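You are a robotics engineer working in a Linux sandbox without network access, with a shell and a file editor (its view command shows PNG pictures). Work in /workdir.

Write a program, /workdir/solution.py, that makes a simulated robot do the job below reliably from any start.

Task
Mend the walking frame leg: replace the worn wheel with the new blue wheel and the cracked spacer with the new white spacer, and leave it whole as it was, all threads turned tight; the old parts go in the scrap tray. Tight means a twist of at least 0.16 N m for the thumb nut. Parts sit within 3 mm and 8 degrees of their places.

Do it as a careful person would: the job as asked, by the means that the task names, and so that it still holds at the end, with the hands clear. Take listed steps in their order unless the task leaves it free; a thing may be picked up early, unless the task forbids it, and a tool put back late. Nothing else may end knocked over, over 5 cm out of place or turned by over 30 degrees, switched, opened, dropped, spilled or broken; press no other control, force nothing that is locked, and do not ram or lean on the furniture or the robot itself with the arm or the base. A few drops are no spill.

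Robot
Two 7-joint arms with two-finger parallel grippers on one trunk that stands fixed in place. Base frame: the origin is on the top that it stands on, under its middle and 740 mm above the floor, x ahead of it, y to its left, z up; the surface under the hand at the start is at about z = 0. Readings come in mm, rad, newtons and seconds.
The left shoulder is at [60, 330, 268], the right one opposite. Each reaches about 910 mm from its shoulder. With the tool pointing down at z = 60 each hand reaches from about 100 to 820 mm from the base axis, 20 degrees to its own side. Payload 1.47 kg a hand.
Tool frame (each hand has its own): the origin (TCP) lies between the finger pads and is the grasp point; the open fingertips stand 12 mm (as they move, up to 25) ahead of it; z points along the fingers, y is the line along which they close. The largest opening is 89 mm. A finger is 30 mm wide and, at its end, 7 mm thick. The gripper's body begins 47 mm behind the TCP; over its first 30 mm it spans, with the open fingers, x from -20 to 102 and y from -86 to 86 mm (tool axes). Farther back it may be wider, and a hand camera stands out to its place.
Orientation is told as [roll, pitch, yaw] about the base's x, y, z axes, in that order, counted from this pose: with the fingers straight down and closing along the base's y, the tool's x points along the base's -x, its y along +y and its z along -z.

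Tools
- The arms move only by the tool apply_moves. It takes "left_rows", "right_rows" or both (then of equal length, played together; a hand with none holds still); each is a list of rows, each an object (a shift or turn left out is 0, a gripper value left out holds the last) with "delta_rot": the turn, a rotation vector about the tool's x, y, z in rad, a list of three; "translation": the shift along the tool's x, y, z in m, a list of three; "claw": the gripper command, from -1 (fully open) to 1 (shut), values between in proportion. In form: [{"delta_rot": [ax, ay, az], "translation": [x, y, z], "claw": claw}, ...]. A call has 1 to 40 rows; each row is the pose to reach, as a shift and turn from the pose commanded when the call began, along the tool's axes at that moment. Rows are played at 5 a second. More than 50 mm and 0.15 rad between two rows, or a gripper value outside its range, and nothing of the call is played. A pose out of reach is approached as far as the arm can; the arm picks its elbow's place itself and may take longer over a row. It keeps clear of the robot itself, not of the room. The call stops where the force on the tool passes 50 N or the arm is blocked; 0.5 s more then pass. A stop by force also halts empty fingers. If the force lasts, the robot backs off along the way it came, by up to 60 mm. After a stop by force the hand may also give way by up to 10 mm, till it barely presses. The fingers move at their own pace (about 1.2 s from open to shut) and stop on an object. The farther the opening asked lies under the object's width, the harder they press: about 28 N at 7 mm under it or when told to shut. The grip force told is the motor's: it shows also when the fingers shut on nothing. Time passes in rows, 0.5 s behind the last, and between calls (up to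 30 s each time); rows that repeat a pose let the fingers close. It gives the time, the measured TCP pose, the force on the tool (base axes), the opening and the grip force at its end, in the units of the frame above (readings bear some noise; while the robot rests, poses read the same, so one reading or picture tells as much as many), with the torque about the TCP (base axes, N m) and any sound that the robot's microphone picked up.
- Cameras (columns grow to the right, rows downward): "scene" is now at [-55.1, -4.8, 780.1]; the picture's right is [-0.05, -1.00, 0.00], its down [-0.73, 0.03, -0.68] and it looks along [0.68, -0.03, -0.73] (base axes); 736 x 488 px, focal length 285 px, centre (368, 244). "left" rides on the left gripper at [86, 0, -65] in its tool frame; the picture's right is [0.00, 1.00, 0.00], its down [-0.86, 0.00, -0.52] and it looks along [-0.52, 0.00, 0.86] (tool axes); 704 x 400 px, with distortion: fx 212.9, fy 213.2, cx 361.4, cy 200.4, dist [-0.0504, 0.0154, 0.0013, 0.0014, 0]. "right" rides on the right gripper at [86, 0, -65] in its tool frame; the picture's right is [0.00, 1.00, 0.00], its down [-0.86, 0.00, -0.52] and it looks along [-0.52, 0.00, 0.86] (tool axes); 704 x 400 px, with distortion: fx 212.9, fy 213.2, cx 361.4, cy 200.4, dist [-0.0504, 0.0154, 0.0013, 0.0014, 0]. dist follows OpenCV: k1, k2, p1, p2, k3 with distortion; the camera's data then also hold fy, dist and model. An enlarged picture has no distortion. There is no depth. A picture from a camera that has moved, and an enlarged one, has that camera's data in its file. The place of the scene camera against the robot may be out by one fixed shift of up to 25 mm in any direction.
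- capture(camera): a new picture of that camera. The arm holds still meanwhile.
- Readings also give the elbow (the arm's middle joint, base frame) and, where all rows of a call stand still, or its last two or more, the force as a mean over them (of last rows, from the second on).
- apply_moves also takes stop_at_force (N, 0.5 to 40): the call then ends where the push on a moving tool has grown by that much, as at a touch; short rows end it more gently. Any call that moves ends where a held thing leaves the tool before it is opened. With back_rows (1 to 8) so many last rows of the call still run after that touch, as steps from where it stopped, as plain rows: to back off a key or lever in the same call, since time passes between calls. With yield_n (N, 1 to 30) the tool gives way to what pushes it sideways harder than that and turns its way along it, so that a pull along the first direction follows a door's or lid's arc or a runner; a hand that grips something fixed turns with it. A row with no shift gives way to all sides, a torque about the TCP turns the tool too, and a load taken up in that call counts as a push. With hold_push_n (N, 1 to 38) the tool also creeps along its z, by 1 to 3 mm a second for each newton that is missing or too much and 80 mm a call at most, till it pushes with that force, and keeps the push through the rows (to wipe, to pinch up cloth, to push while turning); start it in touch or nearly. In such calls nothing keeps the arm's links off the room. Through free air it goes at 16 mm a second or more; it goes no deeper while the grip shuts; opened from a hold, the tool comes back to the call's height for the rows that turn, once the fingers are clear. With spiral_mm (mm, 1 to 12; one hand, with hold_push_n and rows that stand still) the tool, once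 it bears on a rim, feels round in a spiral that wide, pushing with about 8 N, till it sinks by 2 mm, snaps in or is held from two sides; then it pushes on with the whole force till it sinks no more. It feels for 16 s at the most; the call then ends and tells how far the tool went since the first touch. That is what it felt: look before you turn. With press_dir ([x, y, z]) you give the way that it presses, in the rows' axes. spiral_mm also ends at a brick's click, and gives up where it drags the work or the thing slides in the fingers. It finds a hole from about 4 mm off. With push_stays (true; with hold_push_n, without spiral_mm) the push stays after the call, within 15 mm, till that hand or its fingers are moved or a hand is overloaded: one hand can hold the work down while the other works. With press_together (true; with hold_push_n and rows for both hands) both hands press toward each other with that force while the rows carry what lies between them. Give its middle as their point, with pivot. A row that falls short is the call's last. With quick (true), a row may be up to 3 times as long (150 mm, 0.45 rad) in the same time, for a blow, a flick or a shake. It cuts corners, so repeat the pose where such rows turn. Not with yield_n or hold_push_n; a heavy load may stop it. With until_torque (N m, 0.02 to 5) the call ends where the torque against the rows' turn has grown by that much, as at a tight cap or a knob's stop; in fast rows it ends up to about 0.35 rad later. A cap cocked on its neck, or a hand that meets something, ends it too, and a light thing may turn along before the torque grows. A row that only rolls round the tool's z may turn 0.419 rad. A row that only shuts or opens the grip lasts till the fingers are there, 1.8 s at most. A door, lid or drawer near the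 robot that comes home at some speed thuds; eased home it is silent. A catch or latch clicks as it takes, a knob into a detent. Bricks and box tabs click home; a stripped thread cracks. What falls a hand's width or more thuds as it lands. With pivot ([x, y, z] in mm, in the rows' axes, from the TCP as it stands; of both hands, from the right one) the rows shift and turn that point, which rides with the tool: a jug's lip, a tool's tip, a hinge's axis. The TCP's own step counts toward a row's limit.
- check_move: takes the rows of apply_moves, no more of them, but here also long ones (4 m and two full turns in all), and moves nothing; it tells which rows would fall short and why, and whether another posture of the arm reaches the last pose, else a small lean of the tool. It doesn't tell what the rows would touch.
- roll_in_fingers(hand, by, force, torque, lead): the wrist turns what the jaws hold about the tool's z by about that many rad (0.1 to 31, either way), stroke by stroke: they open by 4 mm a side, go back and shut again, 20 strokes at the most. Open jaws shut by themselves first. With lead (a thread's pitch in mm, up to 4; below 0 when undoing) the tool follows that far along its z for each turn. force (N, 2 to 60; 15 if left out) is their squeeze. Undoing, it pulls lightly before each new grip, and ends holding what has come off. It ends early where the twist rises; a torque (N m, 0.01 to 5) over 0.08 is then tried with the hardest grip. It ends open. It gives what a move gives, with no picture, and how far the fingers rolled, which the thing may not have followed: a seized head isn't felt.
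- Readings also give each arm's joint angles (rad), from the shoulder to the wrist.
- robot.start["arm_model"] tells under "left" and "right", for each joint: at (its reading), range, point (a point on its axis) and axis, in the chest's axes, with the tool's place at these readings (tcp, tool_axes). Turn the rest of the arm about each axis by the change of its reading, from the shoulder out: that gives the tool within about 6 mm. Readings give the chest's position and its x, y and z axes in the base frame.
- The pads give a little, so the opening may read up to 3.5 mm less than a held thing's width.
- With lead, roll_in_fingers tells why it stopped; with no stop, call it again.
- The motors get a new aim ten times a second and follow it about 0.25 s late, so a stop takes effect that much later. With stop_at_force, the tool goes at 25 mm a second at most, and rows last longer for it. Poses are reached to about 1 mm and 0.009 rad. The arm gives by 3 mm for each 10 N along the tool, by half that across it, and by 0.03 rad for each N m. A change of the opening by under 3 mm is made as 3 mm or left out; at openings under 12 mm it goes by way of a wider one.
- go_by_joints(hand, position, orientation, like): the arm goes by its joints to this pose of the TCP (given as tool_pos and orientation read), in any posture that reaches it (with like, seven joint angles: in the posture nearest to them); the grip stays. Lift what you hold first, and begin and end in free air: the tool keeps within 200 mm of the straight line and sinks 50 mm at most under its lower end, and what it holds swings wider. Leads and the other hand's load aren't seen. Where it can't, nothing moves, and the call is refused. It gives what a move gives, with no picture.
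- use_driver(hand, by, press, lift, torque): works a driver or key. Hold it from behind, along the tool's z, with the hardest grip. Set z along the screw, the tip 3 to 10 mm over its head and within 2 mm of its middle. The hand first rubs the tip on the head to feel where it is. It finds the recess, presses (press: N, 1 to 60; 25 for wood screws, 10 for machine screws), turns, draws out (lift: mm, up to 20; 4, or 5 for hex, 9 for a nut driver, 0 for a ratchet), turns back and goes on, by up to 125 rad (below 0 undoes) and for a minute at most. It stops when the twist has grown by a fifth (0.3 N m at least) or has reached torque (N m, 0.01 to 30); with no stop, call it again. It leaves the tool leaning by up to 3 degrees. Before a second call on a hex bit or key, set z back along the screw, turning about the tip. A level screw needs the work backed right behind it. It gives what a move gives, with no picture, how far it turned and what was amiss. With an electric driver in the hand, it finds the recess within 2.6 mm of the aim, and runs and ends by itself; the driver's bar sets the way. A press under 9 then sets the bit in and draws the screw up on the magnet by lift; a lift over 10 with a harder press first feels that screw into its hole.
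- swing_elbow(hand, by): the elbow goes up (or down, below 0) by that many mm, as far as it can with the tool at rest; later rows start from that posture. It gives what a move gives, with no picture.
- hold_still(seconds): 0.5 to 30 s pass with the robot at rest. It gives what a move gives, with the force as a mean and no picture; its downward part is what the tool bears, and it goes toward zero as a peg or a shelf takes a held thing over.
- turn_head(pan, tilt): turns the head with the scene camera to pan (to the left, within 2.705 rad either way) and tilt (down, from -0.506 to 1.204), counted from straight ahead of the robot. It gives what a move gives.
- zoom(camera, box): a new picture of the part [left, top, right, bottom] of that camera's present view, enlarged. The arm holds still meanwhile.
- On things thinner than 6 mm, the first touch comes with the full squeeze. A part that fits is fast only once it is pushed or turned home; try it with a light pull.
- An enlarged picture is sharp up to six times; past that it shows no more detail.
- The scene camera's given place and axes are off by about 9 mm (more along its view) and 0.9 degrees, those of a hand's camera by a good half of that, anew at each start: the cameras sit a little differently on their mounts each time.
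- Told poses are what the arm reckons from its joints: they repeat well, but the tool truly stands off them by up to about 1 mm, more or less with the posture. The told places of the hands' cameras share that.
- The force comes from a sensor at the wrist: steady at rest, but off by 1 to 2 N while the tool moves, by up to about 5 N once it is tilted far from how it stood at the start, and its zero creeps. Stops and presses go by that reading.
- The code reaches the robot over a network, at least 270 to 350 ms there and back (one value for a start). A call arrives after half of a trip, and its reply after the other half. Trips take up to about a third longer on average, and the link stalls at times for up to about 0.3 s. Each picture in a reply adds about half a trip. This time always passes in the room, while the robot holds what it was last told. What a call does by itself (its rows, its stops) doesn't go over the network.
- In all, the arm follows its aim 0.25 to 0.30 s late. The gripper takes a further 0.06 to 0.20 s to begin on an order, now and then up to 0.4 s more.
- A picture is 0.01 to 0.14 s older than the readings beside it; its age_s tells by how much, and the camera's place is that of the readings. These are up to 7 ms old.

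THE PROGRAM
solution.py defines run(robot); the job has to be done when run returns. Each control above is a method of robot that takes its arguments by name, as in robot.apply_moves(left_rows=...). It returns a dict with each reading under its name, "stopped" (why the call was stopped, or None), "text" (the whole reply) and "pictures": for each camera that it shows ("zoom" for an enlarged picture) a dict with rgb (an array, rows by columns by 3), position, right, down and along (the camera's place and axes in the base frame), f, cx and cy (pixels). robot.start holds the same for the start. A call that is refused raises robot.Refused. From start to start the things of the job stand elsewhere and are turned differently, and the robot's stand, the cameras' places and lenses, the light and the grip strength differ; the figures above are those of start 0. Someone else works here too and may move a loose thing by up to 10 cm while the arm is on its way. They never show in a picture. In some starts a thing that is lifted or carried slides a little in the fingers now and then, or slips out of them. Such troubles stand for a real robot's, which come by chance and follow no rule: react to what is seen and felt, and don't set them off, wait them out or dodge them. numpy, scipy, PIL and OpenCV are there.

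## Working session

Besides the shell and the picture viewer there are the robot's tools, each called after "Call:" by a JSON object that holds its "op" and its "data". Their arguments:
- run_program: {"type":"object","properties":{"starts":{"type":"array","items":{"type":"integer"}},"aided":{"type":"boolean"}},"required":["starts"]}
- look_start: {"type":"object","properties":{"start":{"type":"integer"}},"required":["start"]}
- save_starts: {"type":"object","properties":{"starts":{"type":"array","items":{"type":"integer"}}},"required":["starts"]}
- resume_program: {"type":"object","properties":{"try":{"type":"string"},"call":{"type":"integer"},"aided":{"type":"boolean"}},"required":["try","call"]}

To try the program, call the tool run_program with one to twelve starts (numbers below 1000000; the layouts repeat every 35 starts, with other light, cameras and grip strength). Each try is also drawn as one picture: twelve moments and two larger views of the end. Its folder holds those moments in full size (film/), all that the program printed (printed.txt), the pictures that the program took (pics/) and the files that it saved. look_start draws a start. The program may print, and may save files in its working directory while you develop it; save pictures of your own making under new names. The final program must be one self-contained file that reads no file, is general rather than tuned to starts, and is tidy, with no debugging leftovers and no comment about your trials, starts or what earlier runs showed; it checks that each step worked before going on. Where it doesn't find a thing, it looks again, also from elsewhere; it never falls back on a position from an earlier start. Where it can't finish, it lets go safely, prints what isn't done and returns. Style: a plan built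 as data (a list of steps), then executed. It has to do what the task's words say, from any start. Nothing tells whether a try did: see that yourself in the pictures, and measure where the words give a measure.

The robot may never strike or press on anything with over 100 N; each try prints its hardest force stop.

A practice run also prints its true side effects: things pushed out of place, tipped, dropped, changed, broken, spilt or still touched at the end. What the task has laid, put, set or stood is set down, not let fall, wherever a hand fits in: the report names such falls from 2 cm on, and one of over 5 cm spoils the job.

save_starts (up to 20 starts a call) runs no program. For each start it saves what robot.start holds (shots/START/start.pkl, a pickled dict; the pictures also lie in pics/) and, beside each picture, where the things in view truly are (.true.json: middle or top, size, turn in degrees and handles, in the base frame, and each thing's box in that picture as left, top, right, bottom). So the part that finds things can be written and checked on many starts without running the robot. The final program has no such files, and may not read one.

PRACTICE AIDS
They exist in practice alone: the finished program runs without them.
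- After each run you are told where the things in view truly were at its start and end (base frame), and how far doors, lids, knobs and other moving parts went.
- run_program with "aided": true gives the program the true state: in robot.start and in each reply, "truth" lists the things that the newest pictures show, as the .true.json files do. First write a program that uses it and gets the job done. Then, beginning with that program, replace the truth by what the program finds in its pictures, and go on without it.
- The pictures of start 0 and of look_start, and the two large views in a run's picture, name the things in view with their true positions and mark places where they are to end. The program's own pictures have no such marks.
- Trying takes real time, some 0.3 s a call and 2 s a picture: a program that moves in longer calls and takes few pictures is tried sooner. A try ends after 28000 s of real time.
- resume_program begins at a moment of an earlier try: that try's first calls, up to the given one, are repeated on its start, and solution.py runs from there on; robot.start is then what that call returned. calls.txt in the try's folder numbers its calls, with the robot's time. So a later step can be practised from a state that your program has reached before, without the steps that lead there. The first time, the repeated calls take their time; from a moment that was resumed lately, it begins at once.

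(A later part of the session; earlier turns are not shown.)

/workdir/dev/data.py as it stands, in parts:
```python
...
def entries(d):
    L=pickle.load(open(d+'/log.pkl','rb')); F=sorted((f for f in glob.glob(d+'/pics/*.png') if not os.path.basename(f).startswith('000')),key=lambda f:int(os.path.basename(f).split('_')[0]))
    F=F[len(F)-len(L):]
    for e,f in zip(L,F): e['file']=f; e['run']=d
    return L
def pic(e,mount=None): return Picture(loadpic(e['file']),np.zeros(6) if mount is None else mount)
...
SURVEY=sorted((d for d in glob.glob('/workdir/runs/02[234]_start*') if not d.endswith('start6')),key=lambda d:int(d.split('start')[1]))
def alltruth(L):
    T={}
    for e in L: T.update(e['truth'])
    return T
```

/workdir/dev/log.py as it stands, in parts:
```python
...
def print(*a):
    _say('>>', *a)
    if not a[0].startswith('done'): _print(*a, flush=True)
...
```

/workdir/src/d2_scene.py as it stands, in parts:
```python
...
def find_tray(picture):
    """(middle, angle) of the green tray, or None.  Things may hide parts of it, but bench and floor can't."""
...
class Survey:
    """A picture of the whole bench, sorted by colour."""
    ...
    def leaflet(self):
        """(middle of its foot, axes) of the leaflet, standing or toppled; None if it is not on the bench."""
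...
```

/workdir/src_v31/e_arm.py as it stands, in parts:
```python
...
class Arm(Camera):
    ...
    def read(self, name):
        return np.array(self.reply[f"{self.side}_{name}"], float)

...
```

```bash
cd /workdir && cat src/a_geometry.py
```

```text
"""Mend the walking frame leg: swap its worn wheel and cracked spacer for new ones.

Lengths are in mm, angles in rad and forces in N, all in the robot's base frame.
A hand's pose is (x, y, z, heading, tilt): the place of the TCP, the direction in which
the hand's camera stands out, and the hand's lean toward that side.  The pads stay
upright in every such pose, so each of them can take an upright round part.
"""
import itertools
from dataclasses import dataclass, field, replace

import cv2
import numpy as np
from scipy.optimize import least_squares, minimize
from scipy.spatial.transform import Rotation

UP = np.array([0.0, 0.0, 1.0])


class Trouble(Exception):
    """Something did not work out; the step may be tried again."""


class OutOfHand(Trouble):
    """A part can't be found, or can't be reached where it is."""


def unit(v):
    return v / np.maximum(np.linalg.norm(v, axis=-1, keepdims=True), 1e-9)


def dot(a, b):
    return np.sum(a * b, axis=-1)


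def level(angle):
    """The level unit vector that points along this angle."""
    return np.stack([np.cos(angle), np.sin(angle), np.zeros_like(angle, dtype=float)], axis=-1)


def square_to(direction):
    """Three unit vectors at right angles, as rows; the last one points in this direction."""
    one = unit(np.cross(direction, [0.006, 0.008, 1]))
    return np.array([one, np.cross(unit(direction), one), unit(direction)])


def wrapped(angle):
    return (angle + np.pi) % (2 * np.pi) - np.pi


def at_height(point, z):
    return np.array([point[0], point[1], z], float)


# ---------------------------------------------------------------- the things of the job

@dataclass(frozen=True)
class Kind:
    """A round part; heights count from its underside."""
    colour: str
    outline: tuple      # (radius, height) corners of its side, from the bottom up
    seat: float         # height of its underside when it sits on the axle
    rise: float         # how far above that it stays until it is screwed or pressed home
    grip_from: float    # how far down its side the fingertips may go
    axle_tilts: tuple   # leans of the hand with which it can come off or go on the axle
    rests: tuple = (1, 0)       # upward share of its axis in each way that it can rest on a level
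    bore: tuple = (4.3, 4.3)    # radius of the hole's mouth below and on top

    @property
    def height(self):
        return self.outline[-1][1]

    @property
    def radius(self):
        return max(r for r, _ in self.outline)

    @property
    def width(self):
        """Its width where the fingers take it."""
        return 2 * max(r for r, z in self.outline if z > self.grip_from + 5)

    @property
    def is_wheel(self):
        return self.radius > self.width

    def under_middle(self, upness):
        """How far it reaches below its middle when its axis has this upward share."""
        return max(upness * (self.height / 2 - z) + np.sqrt(max(1 - upness ** 2, 0)) * r
                   for r, z in ((self.width / 2, 0), *self.outline))


WHEEL_OUTLINE = ((62.5, 7), (62.5, 19), (52, 24), (47, 24), (15, 19), (15, 38))
SPACER_OUTLINE = ((12, 0), (12, 16))
WHEEL_RESTS = (1, 0.96, 0.86, -1)
SPOKES_TOP, RIM_TOP, RIM_INSIDE = 19.0, 24.5, 47.0
ANY_TILT = (0.0, -0.26, 0.26, -0.52, 0.52, -0.78)
PAST_THE_AXLE = (0.52,)     # an upright hand would meet the axle's tip with its palm
KINDS = {
    "end cap": Kind("red", ((9, 0), (9, 13.5), (4.9, 18)), 135, 7, 1.5, (0.0,), (1, 0, -0.7, -1), (4.3, 0)),
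    "thumb nut": Kind("black", ((15.8, 0), (15.8, 16)), 115.5, 8, 1.5, (0.0,)),
    "steel collar": Kind("steel", ((12, 0), (12, 9)), 106, 0, 1.5, (0.0,)),
    "worn wheel": Kind("grey", WHEEL_OUTLINE, 68, 0, 21, ANY_TILT, WHEEL_RESTS),
    "blue wheel": Kind("blue", WHEEL_OUTLINE, 68, 0, 21, ANY_TILT, WHEEL_RESTS),
    "cracked spacer": Kind("yellow", SPACER_OUTLINE, 52, 0, 1.5, PAST_THE_AXLE),
    "white spacer": Kind("white", SPACER_OUTLINE, 52, 0, 1.5, PAST_THE_AXLE),
}
NEW_PARTS, FASTENERS = ("blue wheel", "white spacer"), ("end cap", "thumb nut")
AXLE_TOP, AXLE_RADIUS = 145.0, 4.0
THREAD_PITCH = 1.25
TRAY_HALF, TRAY_WALL, TRAY_FLOOR = (115.0, 80.0), 26.0, 4.0
# The leaflet is a wedge: half its width, and the (depth, height) corners of its side.
LEAFLET_HALF, LEAFLET_SIDE = 210.0, ((96.5, 0.0), (-56.5, 265.0), (-96.5, 0.0))
LEAFLET_PITCHES = (0.0, -1.62, 2.09)      # its turn about its width on each side that it can rest on
# The blocks of the leg: from and to (counted from the axle), half width, height.
LEG_BLOCKS = {"plate": (-37, 197, 47, 13), "clamps": (72, 168, 37, 56), "tube": (-30, 272, 14, 49)}


@dataclass
class Part:
    name: str
    place: str                  # "axle", "bench", "tray", "hand", or "perch": on top of something else
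    base: np.ndarray = None     # the middle of its underside; None while it is not found
    axis: np.ndarray = field(default_factory=UP.copy)
    fast: bool = False          # screwed or pressed home
    lost_at: np.ndarray = None  # where to begin looking for it

    @property
    def kind(self):
        return KINDS[self.name]

    @property
    def middle(self):
        return self.base + self.axis * self.kind.height / 2

    @property
    def lowest(self):
        """The point under its middle that is level with its lowest edge."""
        return self.middle - UP * self.kind.under_middle(self.axis[2])

    @property
    def upright(self):
        return self.axis[2] > 0.995

    @property
    def overturned(self):
        return self.axis[2] < -0.5

    def width_along(self, direction):
        return self.kind.height if abs(self.axis @ direction) > 0.7 else self.kind.width

    def lose(self, near):
        self.place, self.base, self.axis = "bench", None, UP.copy()
        self.lost_at = None if near is None else at_height(near, 0)


# ---------------------------------------------------------------- room: distances to solids

def block(middle, angle, half, height):
    along, across = level(angle), level(angle + np.pi / 2)

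    def distance(points):
        d = points - at_height(middle, 0)
        out = np.stack([abs(d @ along) - half[0], abs(d @ across) - half[1], d[..., 2] - height], axis=-1)
        return np.linalg.norm(np.maximum(out, 0), axis=-1) + np.minimum(out.max(axis=-1), 0)
    return distance


def post(base, radius, height, axis=UP, hollow=-np.inf):
    def distance(points):
        along = (points - base) @ axis
        out = np.linalg.norm(points - base - along[..., None] * axis, axis=-1)
        side, end = np.maximum(out - radius, hollow - out), abs(along - height / 2) - height / 2
        return np.hypot(np.maximum(side, 0), np.maximum(end, 0)) + np.minimum(np.maximum(side, end), 0)
    return distance


def wedge(middle, axes, spare):
    """The leaflet; the columns of axes are its depth, width and height directions."""
    corners = np.array(LEAFLET_SIDE)
    edges = np.roll(corners, -1, axis=0) - corners

    def distance(points):
        d = (points - middle) @ axes
        to = d[..., None, ::2] - corners
        share = np.clip(dot(to, edges) / dot(edges, edges), 0, 1)
        side = np.linalg.norm(to - share[..., None] * edges, axis=-1).min(axis=-1)
        inside = (edges[:, 0] * to[..., 1] > edges[:, 1] * to[..., 0]).all(axis=-1)
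        side, end = np.where(inside, -side, side), abs(d[..., 1]) - LEAFLET_HALF
        outside = np.hypot(np.maximum(side, 0), np.maximum(end, 0))
        return outside + np.minimum(np.maximum(side, end), 0) - spare
    return distance


class World:
    """What is known of the bench."""

    def __init__(self):
        self.parts = {name: Part(name, "bench" if name in NEW_PARTS else "axle", fast=name in FASTENERS)
                      for name in KINDS}
        self.axle = None            # the axle's foot on the bench top
        self.leg_angle = None       # direction from the axle along the leg
        self.tray = None            # middle, angle of its long side
        self.leaflet = None         # middle of its foot, axes
        self.bare_spots = None      # points on the bench top, and how far it is bare all round each

    def set_axle(self, point):
        self.axle = at_height(point, 0)
        for part in self.parts.values():
            if part.place == "axle":
                part.base = at_height(point, part.kind.seat)

    def solids(self):
        """(name, distance function) of all that a hand has to keep clear of."""
        found = [("axle", post(self.axle, AXLE_RADIUS + 2, AXLE_TOP))]
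        for name, (start, end, half, height) in LEG_BLOCKS.items():
            found.append((name, block(self.top_of(name)[0], self.leg_angle, ((end - start) / 2, half), height)))
        if self.leaflet is not None:
            found.append(("leaflet", wedge(*self.leaflet, spare=10)))
        if self.tray is not None:
            middle, angle = self.tray
            for turn in range(4):
                out, length = TRAY_HALF[turn % 2], TRAY_HALF[1 - turn % 2]
                side = angle + turn * np.pi / 2
                found.append(("tray", block(middle + level(side) * (out - 2), side, (3, length), TRAY_WALL)))
        for part in self.parts.values():
            if part.place != "hand" and part.base is not None:
                kind = part.kind
                name = "axle" if part.place == "axle" else part.name
                found.append((name, post(part.base, kind.width / 2, kind.height, part.axis)))
                if kind.is_wheel:
                    found.append((name, post(part.base, kind.radius, SPOKES_TOP, part.axis)))
                    found.append((name, post(part.base, kind.radius, RIM_TOP, part.axis, RIM_INSIDE)))
        return found

    def top_of(self, name):
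        """(middle, half length) of the top of one of the leg's blocks."""
        start, end, _, height = LEG_BLOCKS[name]
        return self.axle + level(self.leg_angle) * (start + end) / 2 + UP * height, (end - start) / 2

    def in_tray(self, points):
        return block(*self.tray, TRAY_HALF, np.inf)(points) < 0

    def settled(self, part, place):
        """Whether the part is at the place: on the axle, right down it; on the bench, clear of the wheel."""
        if part.place != place:
            return False
        if place == "axle":
            return part.base[2] < part.kind.seat + part.kind.rise + 5
        return place == "tray" or np.linalg.norm(part.base - self.axle) > 100

    def floor_under(self, point):
        start, end, half, plate_top = LEG_BLOCKS["plate"]
        along, across = (point - self.axle) @ level(self.leg_angle + np.array([0, np.pi / 2])).T
        if start < along < end and abs(across) < half:
            return plate_top
        return TRAY_FLOOR if self.in_tray(point) else 0.0

    def perches(self, part):
        """(middle, reach) of the raised tops on which the part may have come to rest."""
        if part.kind.is_wheel:
            return [(self.top_of("clamps")[0], 75)]
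        return [(wheel.base + UP * SPOKES_TOP, wheel.kind.radius) for wheel in self.parts.values()
                if wheel.kind.is_wheel and wheel.place != "hand" and wheel.base is not None]

    def perch_under(self, part, point):
        """The height of the raised top that bears the part if its underside is at this point, or None."""
        return next((top[2] for top, reach in self.perches(part)
                     if np.linalg.norm((point - top)[:2]) < reach and -15 < point[2] - top[2] < 11), None)

    def bears(self, part):
        """Whether there is something for the part to rest on where it is."""
        on_floor = -9 < part.lowest[2] - self.floor_under(part.middle) < (40 if part.kind.is_wheel else 9)
        return on_floor or self.perch_under(part, part.lowest) is not None

    def hides(self, part, bases, eye):
        """For each place of the part: whether another thing takes it up or stands between it and the eye."""
        middles = bases[:, None] + UP * part.kind.width / 2
        sights = middles + (eye - middles) * np.append(0, np.geomspace(0.04, 0.8, 14))[:, None]
        return np.any([distance(sights).min(axis=1) < 0 for name, distance in self.solids()
                       if name not in (part.name, "tray", "plate")], axis=0)

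    def patches(self, part):
        """(point, reach) of level patches that cover the bench, and what the part may have fallen on."""
        near = self.axle if part.lost_at is None else part.lost_at
        grid = [self.axle + (x, y, 0) for x in (-240, 0, 240) for y in range(-480, 481, 240)]
        patches = [(point, 135) for point in (near, *sorted(grid, key=lambda point: np.linalg.norm(point - near)))]
        if part.lost_at is not None:
            patches[1:1] = [*self.perches(part), self.top_of("plate")]
        return patches


# ---------------------------------------------------------------- the arm's shape and reach

SHOULDER = np.array([60.0, 330.0, 268.0])
UPPER_ARM, FOREARM = (293.0, 52.5), (342.5, 77.5)       # length along the link, offset of the elbow
WRIST_BACK, WRIST_OFFSET = 247.0, 76.0
MAX_STRETCH, MAX_TWIST, MIN_BEND, MAX_SKEW, MAX_CROSSING = 640.0, 2.75, 0.35, 0.12, 0.95
TIP_DEPTH, PAD_HALF = 25.3, 15.0                        # fingertips ahead of the TCP when nearly shut
OPEN_BY = 22.0                                          # opening beyond a part's width


def tool_axes(poses):
    """The tool's x, y and z axes as columns."""
    heading, tilt = poses[..., 3], poses[..., 4, None]
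    out = level(heading)
    return np.stack([out * np.cos(tilt) - UP * np.sin(tilt), level(heading - np.pi / 2),
                     -out * np.sin(tilt) - UP * np.cos(tilt)], axis=-1)


def raised(poses, by):
    return poses + np.array([0, 0, by, 0, 0])


def downward(tilt):
    """Straight down, in the frame of a tool with this lean."""
    return np.array([np.sin(tilt), 0, np.cos(tilt)])


def grip_offset(kind, tilt):
    """Where the middle of an upright part's underside lies in the tool frame when it is held."""
    toward_low_corner = 7.0 * np.clip(tilt / 0.3, -1, 1)
    below = kind.grip_from + (PAD_HALF - abs(toward_low_corner)) * abs(np.sin(tilt))
    return np.array([toward_low_corner + below * np.sin(tilt), 0, TIP_DEPTH + below * np.cos(tilt)])


def pose_for(point, offset, heading, tilt):
    """The pose(s) in which the tool-frame offset lies at the point."""
    poses = np.zeros(np.shape(heading) + (5,))
    poses[..., 3], poses[..., 4] = heading, tilt
    poses[..., :3] = point - tool_axes(poses) @ offset
    return poses


def finger_balls(gap):
    """(x, y, z, radius) of balls that cover the fingers, in the tool frame."""
    return np.array([(x, side * (gap / 2 + radius - 2), z, radius) for side in (-1, 1) for x in (-9, 0, 9)
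                     for z, radius in ((19, 6), (5, 8), (-12, 10))])


def body_balls(gap):
    knuckles = [(0, side * (gap / 2 + 21), z, 20) for side in (-1, 1) for z in (-35, -60)]
    palm = [(0, y, -67, 20) for y in (-30, 0, 30)]
    shaft = [(0, 0, -115, 48), (0, 0, -160, 46), (0, 0, -205, 46), (0, 0, -WRIST_BACK, 50)]
    camera = [(86, 0, -68, 30), (60, 0, -105, 22)]
    return np.array(knuckles + palm + shaft + camera, float)


def load_balls(kind, offset, axis):
    """Balls that cover a held part whose underside and axis are given in the tool frame."""
    if not kind.is_wheel:
        return np.array([[*(offset + axis * kind.height / 2), np.hypot(kind.radius, kind.height / 2)]])
    ring = level(np.arange(16) * np.pi / 8) @ square_to(axis) * (kind.radius - 12)
    return np.insert(offset + 12 * axis + ring, 3, 13, axis=1)


class Reach:
    """What one arm can do with its elbow up."""

    def __init__(self, sign):
        self.sign = sign
        self.shoulder = SHOULDER * [1, sign, 1]

    def outward(self, points):
        d = points[..., :2] - self.shoulder[:2]
        return np.arctan2(d[..., 1], d[..., 0])

    def crossing(self, points):
        """The angle by which the arm reaches across toward the other one."""
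        return -self.sign * self.outward(points)

    def posture(self, poses):
        """Stretch, wrist twist and wrist bend, the elbow, and balls that cover the links."""
        axes = tool_axes(poses)
        x, z = axes[..., 0], axes[..., 2]
        upper, fore = np.hypot(*UPPER_ARM), np.hypot(*FOREARM)
        flange = poses[:, :3] - WRIST_BACK * z
        along = unit(flange - self.shoulder)
        for _ in range(6):
            offset = unit(along - dot(along, z)[:, None] * z)
            wrist = flange - WRIST_OFFSET * offset
            span = wrist - self.shoulder
            stretch, flat = np.linalg.norm(span, axis=-1), unit(span * [1, 1, 0])
            lean = np.arctan2(dot(span, flat), span[:, 2])

            def corner(near, far):
                return np.arccos(np.clip((near ** 2 + stretch ** 2 - far ** 2) / (2 * near * stretch), -1, 1))

            def leaning(angle):
                return flat * np.sin(angle)[:, None] + UP * np.cos(angle)[:, None]
            along = leaning(lean + corner(fore, upper) + np.arctan2(*FOREARM[::-1]))
        elbow = self.shoulder + upper * leaning(lean - corner(upper, fore))
        upward = leaning(lean - corner(upper, fore) - np.arctan2(*UPPER_ARM[::-1]))
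        roll = np.maximum(self.crossing(poses) - 0.3, 0)[:, None]      # the elbow rolls outward to clear the trunk
        left = np.cross(UP, flat) - self.sign * roll * UP
        rolled = elbow + 70 * self.sign * roll * np.cross(UP, flat) - 20 * roll * UP
        middles = ([wrist - along * back for back in (0, 70, 140, 210)]
                   + [rolled + 40 * left, rolled - 15 * left, rolled - 70 * left + 20 * along]
                   + [self.shoulder + upward * out for out in (130, 190, 250)])
        radii = np.array([62, 55, 52, 55, 55, 55, 55, 62, 60, 58])
        twist = np.arctan2(-dot(np.cross(offset, x), z), dot(offset, x))
        bend = np.arccos(np.clip(dot(along, z), -1, 1))
        return stretch, twist, bend, elbow, np.stack(middles, axis=1), radii

    def margins(self, poses, solids, gap, load=None, touching=()):
        """For each pose: how far it is from the arm's limits and from the nearest solid.

        Both are in mm and below 0 where the pose won't do.  Fingers and load may meet
        the solids named in touching, and the rest of the hand may come closer to them.
        """
        stretch, twist, bend, _, links, link_radii = self.posture(poses)
        turn = poses[:, 3] - self.outward(poses)
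        turned = np.maximum(abs(twist), abs(turn) - 0.3)
        skew = np.maximum(-poses[:, 4] - 0.45, 0) * abs(np.sin(turn))       # this makes the elbow drift
        out = np.linalg.norm(poses[:, :2] - self.shoulder[:2], axis=-1)
        limits = np.min([MAX_STRETCH - stretch, 100 * (MAX_TWIST - turned), 100 * (bend - MIN_BEND),
                         400 * (MAX_SKEW - skew), 150 * (MAX_CROSSING - self.crossing(poses)), out - 230], axis=0)
        room = np.full(len(poses), 60.0)
        good = limits > -60
        tips = finger_balls(gap) if load is None else np.vstack([finger_balls(gap), load])
        balls = np.vstack([tips, body_balls(gap)])
        points = poses[good, None, :3] + np.einsum("nij,kj->nki", tool_axes(poses[good]), balls[:, :3])
        points = np.concatenate([points, links[good]], axis=1)
        radii = np.concatenate([balls[:, 3], link_radii])
        radii[:len(tips)] += 2
        radii[len(tips):] += 5
        least = (points[:, len(tips):, 2] - radii[len(tips):]).min(axis=1) * 4
        for name, distance in solids:
            first, worth = (len(tips), 3) if name in touching else (0, 1)
            least = np.minimum(least, worth * (distance(points[:, first:]) - radii[first:]).min(axis=1))
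        room[good] = np.minimum(least, 60)
        return limits, room

    def best_heading(self, point, offset, tilt, lift, solids, gap, load=None, touching=(), near=None, only=None,
                     least_room=0):
        """(cost, pose) of the best way to bring the offset straight down to the point, or None."""
        turns = np.linspace(-2.8, 2.8, 29) if only is None else wrapped(only - self.outward(point) + np.array([0.0]))
        headings = self.outward(point) + turns
        poses = pose_for(point, offset, headings, tilt)
        column = np.concatenate([raised(poses, lift * share) for share in (0, 0.5, 1)])
        limits, room = (m.reshape(3, -1).min(axis=0) for m in self.margins(column, solids, gap, load, touching))
        cost = np.maximum(0, 45 - limits) + 1.5 * np.maximum(0, 25 - room)
        cost += 3 * abs(headings - (self.outward(point) if near is None else near))
        cost += 10 * np.maximum(0, -room)
        cost[(limits < 0) | (room < least_room)] = np.inf
        best = np.argmin(cost)
        return (cost[best], poses[best]) if np.isfinite(cost[best]) else None

    def route(self, start, goal, solids, gap, load=None, touching=()):
        """Way points from start to goal through free air: the lowest roomy way that is found."""
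        ends = self.margins(np.array([start, goal]), solids, gap, load, touching)
        low = min(start[2], goal[2])
        ways = [[start, goal]]
        for z in low + np.array([0, 30, 60, 100, 140, 180, 230, 280, 330]):
            ways.append([start, raised(start, max(0, z - start[2])), raised(goal, max(0, z - goal[2])), goal])
        chance = np.random.default_rng(0)
        inward = -np.append(level(self.outward((start + goal) / 2)), [0, 0])
        for size in np.linspace(0.3, 1.3, 250):
            middle = [start + share * (goal - start) + size * inward * chance.uniform(0, 150)
                      + size * chance.uniform([-90, -90, 0, -0.8, 0], [90, 90, 220, 0.8, 0])
                      for share in np.sort(chance.choice([0, 0, 0.5, 1, 1], 2))]
            ways.append([start, *middle, goal])
        for want, tried in ((20, ways[:10]), (10, ways), (0, ways)):
            least_limit = min(want / 2, ends[0].min() - (1 if ends[0].min() > 0 else 20))
            least_room = min(want, ends[1].min() - 1)
            for way in tried:
                limits, room = self.margins(between(way, 12, 0.1), solids, gap, load, touching)
                if limits.min() >= least_limit and room.min() >= least_room:
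                    return way
        raise Trouble("no free way for the arm")


def between(way, step, turn):
    """Poses along the way points, at most step and turn apart."""
    poses = []
    for a, b in zip(way, way[1:]):
        count = int(np.ceil(max(np.linalg.norm((b - a)[:3]) / step, np.linalg.norm((b - a)[3:]) / turn, 0.1)))
        poses.extend(a + (b - a) * (i + 1) / count for i in range(count))
    return np.array(poses)
```

```bash
cd /workdir && cat src/f_job.py
```

```text
# ---------------------------------------------------------------- the job

TRIES = 8
NUT_TWIST = 0.25            # N m, with a margin over what counts as tight
# Places to look from: the turn of the hand from straight outward, and its height over the thing.
CALIBRATION_LOOKS = ((0, 148), (1.3, 148), (1.3, 63), (0, 63), (-1.3, 63), (-1.3, 148))
CLOSE_LOOKS = ((0, 75), (1.3, 75), (-1.3, 75), (0, 190), (2.2, 190), (-2.2, 190))
HIGH_LOOKS = ((1.5, 260), (-1.5, 260))


class Job:
    def __init__(self, robot):
        self.robot = robot
        self.world = World()
        self.head = Camera(robot, "scene")
        self.arms = {side: Arm(robot, side) for side in REACH}
        self.active = None          # the arm that is out over the bench
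        self.failed_grips = []      # poses in which the fingers did not get their part

    # ---- getting about

    def call_out(self, side, toward):
        """Makes this arm the one that works, with the other one parked."""
        arm = self.arms[side]
        if self.active is not arm:
            self.park()
            self.active = arm
            arm.unfold(arm.high_over(toward))
        if not arm.calibrated:
            self.calibrate(arm)
        return arm

    def arm_for(self, point):
        """The working arm, or else the one that is nearer to the point."""
        nearer = min(REACH, key=lambda side: np.linalg.norm(point - REACH[side].shoulder))
        return self.call_out(self.active.side if self.active else nearer, point)

    def park(self):
        if arm := self.active:
            self.go_high(arm)
            arm.unfold(arm.parking)
            self.active = None

    def go_high(self, arm):
        """Gets the hand above all things, from where the arm can go on by its joints."""
        try:
            self.go(arm, arm.high_over(arm.position))
        except Trouble:
            self.check_hold(arm)
            arm.rise(330)
            if arm.position[2] < 280:
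                raise

    def travel(self, arm, goal, opening=None):
        if arm.elbow_astray:
            self.go_high(arm)
            arm.unfold(arm.high_over(arm.position))
        self.go(arm, goal, opening)

    def go(self, arm, goal, opening=None):
        gap = max(arm.gap, opening or 0)
        way = arm.reach.route(arm.pose, goal, self.world.solids(), gap, arm.load)
        stopped = arm.follow(way[1:], opening=opening)
        self.check_hold(arm)
        if stopped or np.linalg.norm(arm.position - goal[:3]) > 5:
            raise Trouble("the arm did not get through")

    @staticmethod
    def check_hold(arm):
        if arm.lost_hold:
            raise Trouble(f"the {arm.hold.part.name} slipped out of the fingers")

    # ---- looking

    def look_round(self):
        """Finds the leg, the leaflet and the tray; the hand camera's sight of the cap corrects the scene camera."""
        self.park()
        for arm in self.arms.values():
            arm.rise(PARKING[2] + 20, step=ROW_STEP)
            arm.unfold(arm.parking)
        self.robot.turn_head(pan=0.0, tilt=0.95)
        self.head.view_data, self.head.mount = self.robot.capture(camera="scene")["pictures"]["scene"], np.zeros(6)
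        scene = self.head.picture(np.array([500.0, 0.0, 0.0]), 440)
        survey, cap = Survey(scene), self.world.parts["end cap"]
        self.world.set_axle(survey.axle())
        survey.tell(self.world)
        ray = unit(cap.middle - scene.eye)
        self.arm_for(cap.base)
        shift = cap.middle - scene.eye
        self.head.mount[:3] = (shift - ray * (shift @ ray)) @ scene.axes
        Survey(Picture(scene.data, self.head.mount)).tell(self.world)

    def calibrate(self, arm):
        """Finds the hand camera's error from pictures of a standing part, and with it that part's place."""
        world = self.world
        known = [part for part in world.parts.values() if part.base is not None and part.upright]
        stack = sorted((part for part in known if part.place == "axle"), key=lambda part: part.base[2])
        marks = [(part, arm.viewpoints(part.middle, CALIBRATION_LOOKS, world.solids()))
                 for part in stack[-1:] + [part for part in known if part.place in ("bench", "tray")]]
        for part, poses in sorted(marks, key=lambda mark: -len(mark[1]))[:3]:
            sightings = []
            for pose in poses:
                self.travel(arm, pose, WIDEST)
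                reach = 20 if sightings else 70
                picture = arm.picture(part.middle, part.kind.radius + reach + 15)
                for _, base, _ in candidates(picture, part.kind, part.base, reach, [1])[:1]:
                    score, measured = sized_up(picture, part.kind, base, UP)
                    if score > FAIR_FIT:
                        part.base = base
                        sightings.append((picture, measured))
            if len(sightings) >= 4:
                mount, part.base, misfit = solve_mount(sightings, part)
                if misfit < 15:
                    arm.mount, arm.calibrated = mount, True
                    if part.fast:
                        world.set_axle(part.base)
                    return
        raise Trouble(f"the {arm.side} camera could not be calibrated")

    def outlooks(self, near):
        """Brings a camera to one place after another that overlooks the point, and yields it."""
        for turn in (2.1, -2.1):
            arm = self.arm_for(near)
            self.travel(arm, arm.high_over(near) + [0, 0, -30, turn, 0], WIDEST)
            yield arm
        for point, look in zip((near, self.world.axle), HIGH_LOOKS):
            arm = self.arm_for(near)
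            for pose in arm.viewpoints(point + [50, 0, 0], [look], self.world.solids()):
                self.travel(arm, pose, WIDEST)
                yield arm
        self.park()
        yield self.head

    def look_at_tray(self):
        middle = self.world.tray[0]
        corners = middle + box_corners((-150, 150), (-150, 150), TRAY_WALL)
        for camera in self.outlooks(middle):
            if camera.view.shows(corners).all():
                if tray := find_tray(camera.picture(middle, 260)):
                    self.world.tray = tray
                    return
        raise Trouble("the scrap tray is not in sight")

    def note(self, part, base, axis):
        """Takes down where a loose part was seen."""
        part.base, part.axis = base, axis
        part.place = "perch" if part.lowest[2] > 9 else "tray" if self.world.in_tray(part.middle) else "bench"

    def sightings(self, part):
        """Looks from one place after another, and yields (score, base, axis) of where the part may be."""
        world, doubtful, told = self.world, [], []
        near = world.axle if part.lost_at is None else part.lost_at

        def best_untold():
            fresh = [fit for fit in doubtful if all(np.linalg.norm(fit[1] - base) > 20 for base in told)]
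            return max(fresh, default=(0, None, None), key=lambda fit: fit[0])

        def tell(least, most):
            for _ in range(most):
                if (fit := best_untold())[0] > least:
                    told.append(fit[1])
                    yield fit
        for camera in self.outlooks(near):
            if part.lost_at is not None and self.seen_on_axle(camera, part, FAINT_FIT):
                return
            for point, reach in world.patches(part):
                if best_untold()[0] < CLEAR_FIT and camera.view.faces(point):
                    picture = camera.picture(point + UP * part.kind.height / 2, 1.3 * reach + 0.6 * part.kind.radius)
                    doubtful += find_part(picture, world, part, point, reach)
            yield from tell(FAIR_FIT, 2)
        yield from tell(FAINT_FIT, 3)

    def search(self, part):
        """Looks for the part until a close look bears a sighting out."""
        first_time, near = part.lost_at is None, part.lost_at
        for score, base, axis in self.sightings(part):
            self.note(part, base, axis)
            if first_time and score > CLEAR_FIT:
                return
            for side in sorted(REACH, key=self.side_costs().get):
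                if self.arms[side].viewpoints(part.middle, CLOSE_LOOKS, self.world.solids()):
                    if self.look_closely(self.call_out(side, part.base), part, from_here=False):
                        return
                    break
            part.lose(near)

    def seen_on_axle(self, camera, part, least):
        middle = self.world.axle + UP * (part.kind.seat + AXLE_TOP + part.kind.height) / 2
        if not camera.view.faces(middle):
            return False
        picture = camera.picture(middle, max(middle[2] - part.kind.seat, part.kind.radius) + 20)
        score, base = find_on_axle(picture, part.kind, self.world.axle)
        if score > least:
            part.place, part.base, part.axis = "axle", at_height(self.world.axle, base[2]), UP.copy()
        return score > least

    def watch(self, arm, part):
        """Finds the loose part exactly, looking on while it moves; tells whether it was seen."""
        for _ in range(5):
            before = part.middle
            floor = part.lowest[2] if part.place == "perch" else self.world.floor_under(before)
            for reach in (20, 80):
                picture = arm.picture(before, part.kind.radius + reach + 15)
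                fits = find_part(picture, self.world, part, at_height(before, floor), reach)
                if fits and (fit := closer_fit(picture, self.world, part, *fits[0]))[0] > FAIR_FIT:
                    break
            else:
                return False
            self.note(part, *fit[1:])
            if np.linalg.norm(part.middle - before) < 3:
                break
        return True

    def look_closely(self, arm, part, from_here=True):
        """Watches the part, if need be from other sides; it counts as lost if it is not seen."""
        if from_here and self.watch(arm, part):
            return True
        for pose in arm.viewpoints(part.middle, CLOSE_LOOKS, self.world.solids())[:3]:
            self.travel(arm, pose, WIDEST)
            if self.watch(arm, part):
                return True
        part.lose(part.middle)
        return False

    # ---- taking

    def take(self, arm, part, pose, open_by):
        """Takes the part up; tells whether it did, and not that the part was no longer as planned."""
        planned, axis, lift = part.middle, part.axis, lift_from(self.world, part, part.base)
        opening = part.width_along(tool_axes(pose)[:, 1]) + open_by
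        self.travel(arm, raised(pose, lift), opening)
        if part.place != "axle":
            over = arm.position
            if (not self.look_closely(arm, part) or np.linalg.norm(part.middle - planned) > 12
                    or abs(part.axis @ axis) < 0.985):
                return False
            pose = pose + [*(part.middle - planned), 0, 0]
            if np.linalg.norm(arm.position - over) > 1:
                self.travel(arm, raised(pose, lift), opening)
        self.failed_grips.append(pose)
        self.grip(arm, part, pose, lift)
        self.failed_grips.pop()
        if part.fast:
            {"end cap": self.pull_off, "thumb nut": self.screw_off}[part.name](arm)
            part.fast = False
        part.place = "hand"
        arm.rise(pose[2] + lift, step=5)
        self.check_hold(arm)
        return True

    @staticmethod
    def grip(arm, part, pose, lift):
        """Sinks from lift above the pose and shuts the fingers on the part."""
        kind = part.kind
        clear = raised(pose, min(2 * kind.under_middle(part.axis[2]) - kind.grip_from + 5, lift))
        if (arm.follow([raised(pose, lift), clear], step=8, stop_at_force=5)
                or arm.follow([pose], step=3, stop_at_force=5)):
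            raise Trouble(f"the fingers met something over the {part.name}")
        arm.settle(pose)
        arm.open_to(0)
        if not -4 < arm.gap - part.width_along(arm.axes[:, 1]) < 2:
            if part.place == "axle":
                part.lose(part.base)
            raise Trouble(f"the fingers missed the {part.name}")
        middle, axis = (part.middle - arm.position) @ arm.axes * [1, 0, 1], part.axis @ arm.axes
        axis = unit(axis * ([0, 1, 0] if abs(axis[1]) > 0.7 else [1, 0, 1]))
        arm.hold = Hold(part, middle - axis * kind.height / 2, axis, arm.gap)

    @staticmethod
    def pull_off(arm):
        start = arm.position[2]
        if not arm.strain(1, 42, lambda: arm.heard("pop") or arm.position[2] > start + 7):
            raise Trouble("the end cap does not come off")

    @staticmethod
    def screw_off(arm):
        for _ in range(6):
            stopped = arm.do("roll_in_fingers", hand=arm.side, by=-20, lead=-THREAD_PITCH, force=30)
            if stopped and "come off" in stopped:
                return
        raise Trouble("the thumb nut does not come off")

    # ---- leaving

    def let_go(self, arm, place):
        part, middle = arm.hold.part, arm.held_middle
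        height = min(arm.held_base[2], AXLE_TOP - 4) if place == "axle" else self.world.floor_under(middle)
        part.place, part.axis = place, UP.copy()
        part.base = at_height(self.world.axle if place == "axle" else middle, height)
        arm.hold = None
        arm.open_to(part.kind.width + OPEN_BY)
        arm.rise(arm.position[2] + lift_from(self.world, part, part.base))

    def set_down(self, arm, put, spot, place):
        part = arm.hold.part
        axes = tool_axes(put)
        middle = axes @ (arm.hold.offset + arm.hold.axis * part.kind.height / 2)
        above = spot + UP * (part.kind.under_middle((axes @ arm.hold.axis)[2]) + HOVER)
        self.travel(arm, np.array([*(above - middle), *put[3:]]))
        touched = arm.feel_down(HOVER - 12, 3, step=5) or arm.feel_down(22, 3)
        self.check_hold(arm)
        if not touched or arm.held_lowest > spot[2] + 14:
            raise Trouble(f"the {part.name} found no footing")
        self.let_go(arm, place)
        self.look_closely(arm, part)

    def thread_on(self, arm, put):
        hold = arm.hold
        part = hold.part

        def over_axle(z):
            return pose_for(at_height(self.world.axle, z), hold.offset, put[3], put[4])
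        self.travel(arm, over_axle(AXLE_TOP + 22))
        score, offset = find_held(arm.picture(arm.held_middle, 40), arm)
        if score > FAINT_FIT:
            hold.offset = offset
        arm.settle(over_axle(AXLE_TOP + 7))
        rest = part.kind.seat + (0 if part.name == "end cap" else part.kind.rise)
        arm.feel_down(AXLE_TOP + 7 - max(rest - 2, AXLE_TOP - 14), 4, step=1.2)
        if arm.held_base[2] > AXLE_TOP - 5:
            arm.press_down(8, spiral_mm=4)
        for _ in range(5):
            self.check_hold(arm)
            if arm.held_base[2] < rest + 5:
                break
            arm.feel_down(arm.held_base[2] - rest + 4, 6, step=3)
        else:
            raise Trouble(f"the {part.name} does not go down the axle")
        arm.press_down(6)
        if part.name == "end cap":
            part.fast = arm.strain(-1, 38, lambda: arm.heard("snap"))
        self.check_hold(arm)
        self.let_go(arm, "axle")
        self.check_seat(arm, part, part.kind.seat + part.kind.rise + 5)

    def check_seat(self, arm, part, highest):
        """Looks at the part on the axle, if need be from other sides."""
        above = arm.pose
        for turn in (0, 0.6, -0.6):
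            view = pose_for(self.world.axle + UP * (AXLE_TOP + 22), grip_offset(part.kind, 0), above[3] + turn, 0)
            if turn and min(arm.reach.margins(view[None], self.world.solids(), WIDEST))[0] > 0:
                self.travel(arm, view, WIDEST)
            if self.seen_on_axle(arm, part, FAINT_FIT):
                if part.base[2] > highest:
                    raise Trouble(f"the {part.name} does not sit right down")
                return
        part.lose(self.world.axle)
        raise Trouble(f"the {part.name} is not on the axle")

    # ---- the steps of the plan

    def side_costs(self):
        return {side: 0 if self.arms[side] is self.active else 40 for side in REACH}

    def find(self, name):
        part = self.world.parts[name]
        if part.base is None:
            self.search(part)
        if part.base is None:
            raise OutOfHand(f"the {name} is nowhere to be seen")

    def bring(self, name, place):
        """Carries the part to the place, by way of the bench where it needs another hand or grip."""
        world, part = self.world, self.world.parts[name]
        for _ in range(8):
            self.find(name)
            if world.settled(part, place):
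                return
            if place == "tray":
                self.look_at_tray()
            move = choose_transfer(world, part, place, self.side_costs()) if part.upright else None
            if part.place != "axle" and (move is None or likeness(move.take, self.failed_grips) > 1):
                move = choose_rescue(world, part, place, self.side_costs(), self.failed_grips) or move
            if move is None:
                raise OutOfHand(f"no hand can bring the {name} to the {place}")
            arm = self.call_out(move.side, part.base)
            if not self.take(arm, part, move.take, move.open_by):
                print(f"  the {name} is not as it was")
            elif move.place == "axle":
                self.thread_on(arm, move.put)
            else:
                self.set_down(arm, move.put, move.spot, move.place)
        raise Trouble(f"the {name} does not get to the {place}")

    def put_away(self, place, *names):
        """Brings the parts to the place; one that has strayed out of sight or reach may wait till later."""
        for name in names:
            try:
                self.bring(name, place)
            except OutOfHand as trouble:
                if self.world.parts[name].place == "axle":
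                    raise
                print(f"  {trouble} for now")

    def hand_over_axle(self, part, opening):
        """Brings a hand over the part on the axle; gives the arm, its pose at the part, and the height above it."""
        options = {side: found[0] + cost for side, cost in self.side_costs().items()
                   if (found := station(self.world, side, part, "axle", part.base, 0.0))}
        if not options:
            raise Trouble(f"no hand reaches the {part.name}")
        arm = self.call_out(min(options, key=options.get), part.base)
        pose = station(self.world, arm.side, part, "axle", part.base, 0.0, arm.pose[3])[1]
        lift = lift_from(self.world, part, part.base)
        self.travel(arm, raised(pose, lift), opening)
        return arm, pose, lift

    def tighten_nut(self):
        nut = self.world.parts["thumb nut"]
        self.bring(nut.name, "axle")
        arm, pose, lift = self.hand_over_axle(nut, nut.kind.width + OPEN_BY)
        self.grip(arm, nut, pose, lift)
        arm.press_down(6)
        arm.hold, nut.fast, stopped = None, True, None
        for _ in range(5):
            stopped = stopped or arm.do("roll_in_fingers", hand=arm.side, by=31, lead=THREAD_PITCH, force=30,
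                                        torque=NUT_TWIST)
        arm.open_to(nut.kind.width + OPEN_BY)
        arm.rise(pose[2] + lift)
        self.check_seat(arm, nut, nut.kind.seat + 3)
        if "rose to the torque" not in (stopped or ""):
            raise Trouble("the thumb nut is not tight")

    def press_cap(self):
        """Presses on the cap's top with the shut fingers unless it has snapped home already."""
        cap = self.world.parts["end cap"]
        self.bring(cap.name, "axle")
        if not cap.fast:
            arm, pose, lift = self.hand_over_axle(cap, 0)
            arm.feel_down(lift, 4)
            cap.fast = arm.strain(-1, 38, lambda: arm.heard("snap"))
            arm.rise(pose[2] + lift)
            arm.open_to(cap.kind.width + OPEN_BY)
            self.check_seat(arm, cap, cap.kind.seat + 1.5)

    def recover(self):
        """Gets the working hand empty and into free air."""
        arm = self.active
        if arm is None:
            return
        if arm.hold and arm.hold.part.place == "hand" and not arm.lost_hold:
            self.rise_clear(arm)
            self.put_aside(arm)
        if arm.hold and arm.hold.part.place == "hand":
            arm.hold.part.lose(arm.position)
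        opening = arm.hold.part.kind.width + OPEN_BY if arm.hold else arm.gap
        arm.hold = None
        arm.open_to(max(opening, 40))
        self.rise_clear(arm)

    def rise_clear(self, arm):
        at_axle = np.linalg.norm((arm.position - self.world.axle)[:2]) < 50
        arm.rise(AXLE_TOP + 55 if at_axle else min(arm.position[2] + 30, 110), step=5)

    def put_aside(self, arm):
        """Sets down what the hand holds: on a free spot if there is a way to one, else right where it is."""
        part = arm.hold.part
        try:
            self.check_hold(arm)
            if put := best_put(self.world, arm.side, part, "bench", arm.pose[4], arm.pose[3]):
                self.set_down(arm, put[1], put[2], "bench")
        except (Trouble, self.robot.Refused) as trouble:
            print(f"  {trouble}")
        if arm.hold and not arm.lost_hold:
            arm.feel_down(arm.held_lowest + 10, 3, step=4)


PLAN = [
    ("look over the bench", Job.look_round, ()),
    ("find the blue wheel", Job.find, ("blue wheel",)),
    ("find the white spacer", Job.find, ("white spacer",)),
    ("pull off the end cap", Job.put_away, ("bench", "end cap")),
    ("unscrew the thumb nut", Job.put_away, ("bench", "thumb nut")),
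    ("lift off the steel collar", Job.put_away, ("bench", "steel collar")),
    ("lift off the worn wheel", Job.put_away, ("tray", "worn wheel")),
    ("lift off the cracked spacer", Job.put_away, ("tray", "cracked spacer")),
    ("gather what has strayed", Job.put_away, ("bench", "steel collar", "thumb nut", "end cap")),
    ("fit the white spacer", Job.bring, ("white spacer", "axle")),
    ("fit the blue wheel", Job.bring, ("blue wheel", "axle")),
    ("refit the steel collar", Job.bring, ("steel collar", "axle")),
    ("screw the thumb nut on tight", Job.tighten_nut, ()),
    ("press the end cap on", Job.press_cap, ()),
    ("leave the worn wheel in the scrap tray", Job.bring, ("worn wheel", "tray")),
    ("leave the cracked spacer in the scrap tray", Job.bring, ("cracked spacer", "tray")),
    ("take the hands clear", Job.park, ()),
]


def attempt(job, action, arguments=()):
    """Tells whether the action went through, and prints why if not."""
    try:
        action(job, *arguments)
        return True
    except (Trouble, job.robot.Refused) as trouble:
        print(f"  {trouble}")
        return False


def run(robot):
    job = Job(robot)
    for number, (words, action, arguments) in enumerate(PLAN):
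        for _ in range(TRIES):
            if attempt(job, action, arguments):
                print("done:", words)
                break
            attempt(job, Job.recover)
        else:
            attempt(job, Job.park)
            print("not done:", "; ".join(step[0] for step in PLAN[number:]))
            return
```

```bash
cd /workdir && cat > /tmp/sv.py <<'E'
exec(open('/workdir/dev/data.py').read())
_fo=fit_outline
R=[]
def fit_outline(*a):
    r=_fo(*a); R.append(r); return r
for d in SURVEY+['/workdir/runs/026_start13','/workdir/runs/022_start9','/workdir/runs/022_start6']:
    L=entries(d); T=alltruth(L)
    sc=[e for e in L if e['cam']=='scene']
    e=sc[0] if 'zoom' in sc[0]['file'] else sc[1]
    p=pic(e); s=Survey(p); R.clear()
    lf=s.leaflet(); m=R[0][1]; tr=find_tray(p); t=T.get('scrap tray',{})
    c=t.get('top',t.get('centre'))
    print(d[-7:],round(m,2),lf[0][:2].round(),T.get('leaflet',{}).get('centre'),'tray',tr and (tr[0][:2]-c[:2]).round(),tr and round((np.degrees(tr[1])-t.get('turn',t.get('yaw',0))+90)%180-90),round(R[-1][1],2))
E
python3 /tmp/sv.py; cat dev/data.py | head -60; ls runs | tail -30 | tr '\n' ' '
```

```text
_start0 0.96 [ 430. -188.] [403.0, -186.0, 133.0] tray [39. -4.] 0 0.89
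_start1 0.99 [402. -41.] [382.0, -53.0, 133.0] tray [26. 10.] -4 0.77
_start2 0.97 [350.  -3.] [323.0, 16.0, 133.0] tray [ 34. -35.] -1 0.83
_start3 0.96 [312.  51.] [310.0, 33.0, 133.0] tray [-12.  16.] 1 0.81
_start4 0.98 [289.   8.] [290.0, 2.0, 133.0] tray [ 1. -1.] 0 0.89
_start5 0.99 [ 432. -119.] [414.0, -114.0, 133.0] tray [ 27. -14.] -1 0.91
_start7 0.99 [389. -56.] [384.0, -55.0, 133.0] tray [-7.  1.] -1 0.83
_start8 0.97 [361. -60.] [355.0, -66.0, 133.0] tray [-1.  7.] 2 0.8
_start9 0.66 [ 686. -284.] None tray [-27.  27.] -86 0.25
start10 0.93 [339.   3.] [325.0, -6.0, 133.0] tray [19. 10.] -1 0.87
start11 0.91 [311. -52.] [279.0, -49.0, 133.0] tray [52. -6.] 0 0.93
start12 0.93 [314.  39.] [294.0, 31.0, 133.0] tray [28. -3.] -1 0.92
start13 0.95 [449. 155.] [412.0, 141.0, 133.0] tray [55.  6.] 0 0.94
start14 0.92 [ 289. -151.] [281.0, -139.0, 133.0] tray [ 15. -29.] 0 0.89
start16 0.98 [ 415. -109.] [381.0, -89.0, 133.0] tray [ 41. -42.] -1 0.92
start17 0.99 [330.  -9.] [316.0, -7.0, 133.0] tray [ 26. -20.] 0 0.93
start18 0.98 [286.   2.] [273.0, 14.0, 133.0] tray [  8. -19.] -1 0.86
start19 0.99 [359.  -4.] [326.0, 8.0, 133.0] tray [ 53. -21.] 1 0.93
start20 0.96 [361. -24.] [321.0, -10.0, 133.0] tray [ 59. -38.] -1 0.95
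start21 0.99 [ 419. -139.] [402.0, -137.0, 133.0] tray [ 22. -22.] 0 0.89
start22 0.97 [388. -20.] [384.0, -14.0, 133.0] tray [  7. -10.] 0 0.87
start23 0.97 [277.  -2.] [281.0, 0.0, 133.0] tray [  9. -11.] 1 0.91
start24 0.99 [400.  36.] [377.0, 34.0, 133.0] tray [53. -5.] 2 0.94
start25 0.93 [331.  47.] [321.0, 40.0, 133.0] tray [28. -4.] 0 0.93
start26 1.0 [334.  -1.] [329.0, -20.0, 133.0] tray [22.  7.] 2 0.92
start27 0.95 [380.  20.] [387.0, 32.0, 133.0] tray [-13.  -9.] 1 0.79
start29 0.98 [361.  27.] [358.0, 20.0, 133.0] tray [8. 9.] 1 0.87
start30 0.96 [313.  20.] [301.0, 1.0, 133.0] tray [18.  6.] 0 0.91
start31 0.99 [337. -16.] [312.0, -17.0, 133.0] tray [ 50. -23.] -2 0.93
start32 0.98 [333.  11.] [325.0, -1.0, 133.0] tray [13. -5.] 0 0.93
start33 0.95 [ 263. -151.] [288.0, -157.0, 133.0] tray [-13.  -0.] 1 0.85
start34 0.97 [395.  39.] [371.0, 35.0, 133.0] tray [48. -3.] 0 0.95
start63 0.98 [379. -81.] [365.0, -72.0, 133.0] tray [ 14. -16.] 1 0.87
start13 0.95 [449. 153.] [407.0, 144.0, 133.0] tray [55.  5.] 1 0.93
_start9 0.66 [ 686. -284.] None tray [-27.  27.] -86 0.25
_start6 0.71 [469.  15.] None tray [16. -1.] 1 0.92
import glob,json,pickle,os,numpy as np
from PIL import Image, ImageDraw
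exec(''.join(open(f).read() for f in sorted(glob.glob('/workdir/src/*.py'))))
np.set_printoptions(precision=2,suppress=True,linewidth=170)
def loadpic(f):
    p=json.load(open(f.replace('.png','.json'))); p={k:(np.array(v) if isinstance(v,list) else v) for k,v in p.items()}
    p['rgb']=np.array(Image.open(f).convert('RGB')); return p
def entries(d):
    L=pickle.load(open(d+'/log.pkl','rb')); F=sorted((f for f in glob.glob(d+'/pics/*.png') if not os.path.basename(f).startswith('000')),key=lambda f:int(os.path.basename(f).split('_')[0]))
    F=F[len(F)-len(L):]
    for e,f in zip(L,F): e['file']=f; e['run']=d
    return L
def pic(e,mount=None): return Picture(loadpic(e['file']),np.zeros(6) if mount is None else mount)
def sheet(ims,cols,w=300,out='/workdir/m.png'):
    h=int(w*ims[0][0].shape[0]/ims[0][0].shape[1]); T=[]
    for im,t in ims:
        c=Image.fromarray(im).resize((w,h),Image.LANCZOS); ImageDraw.Draw(c).text((2,2),t,fill=(255,255,0)); T.append(np.array(c))
    while len(T)%cols: T.append(np.zeros_like(T[0]))
    Image.fromarray(np.vstack([np.hstack(T[i:i+cols]) for i in range(0,len(T),cols)])).save(out)
RUNS=sorted(glob.glob('/workdir/runs/02[01]_start*'))
def overlay(p,kind,base,axis=UP,reach=None,size=480):
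    fr,out,h=frames_toward(p.eye,base[None],axis[None]); pts,ways,seen=edges_of(kind,out,h)
    px=p.project(base+pts[0]@fr[0])[seen[0]]; c=p.project(base+axis*kind.height/2); r=int((reach or kind.radius*1.6)*p.scale_at(base))
    im=Image.fromarray(p.rgb).transform((size,size),Image.EXTENT,(c[0]-r+.5,c[1]-r+.5,c[0]+r+.5,c[1]+r+.5),Image.BICUBIC); D=ImageDraw.Draw(im)
    for q in (px-c+r)*size/2/r: D.ellipse([q[0]-1.5,q[1]-1.5,q[0]+1.5,q[1]+1.5],fill=(0,255,0))
    return np.array(im)
SURVEY=sorted((d for d in glob.glob('/workdir/runs/02[234]_start*') if not d.endswith('start6')),key=lambda d:int(d.split('start')[1]))
def alltruth(L):
    T={}
    for e in L: T.update(e['truth'])
    return T
027_start4 027_start63 027_start7 028_start17 028_start18 028_start19 028_start20 028_start21 028_start22 028_start23 028_start25 028_start26 028_start29 028_start31 028_start33 029_start15 029_start6 030_start15 031_start0 031_start1 031_start17 031_start18 031_start19 031_start2 031_start20 031_start21 031_start22 031_start23 031_start5 031_start8 
```

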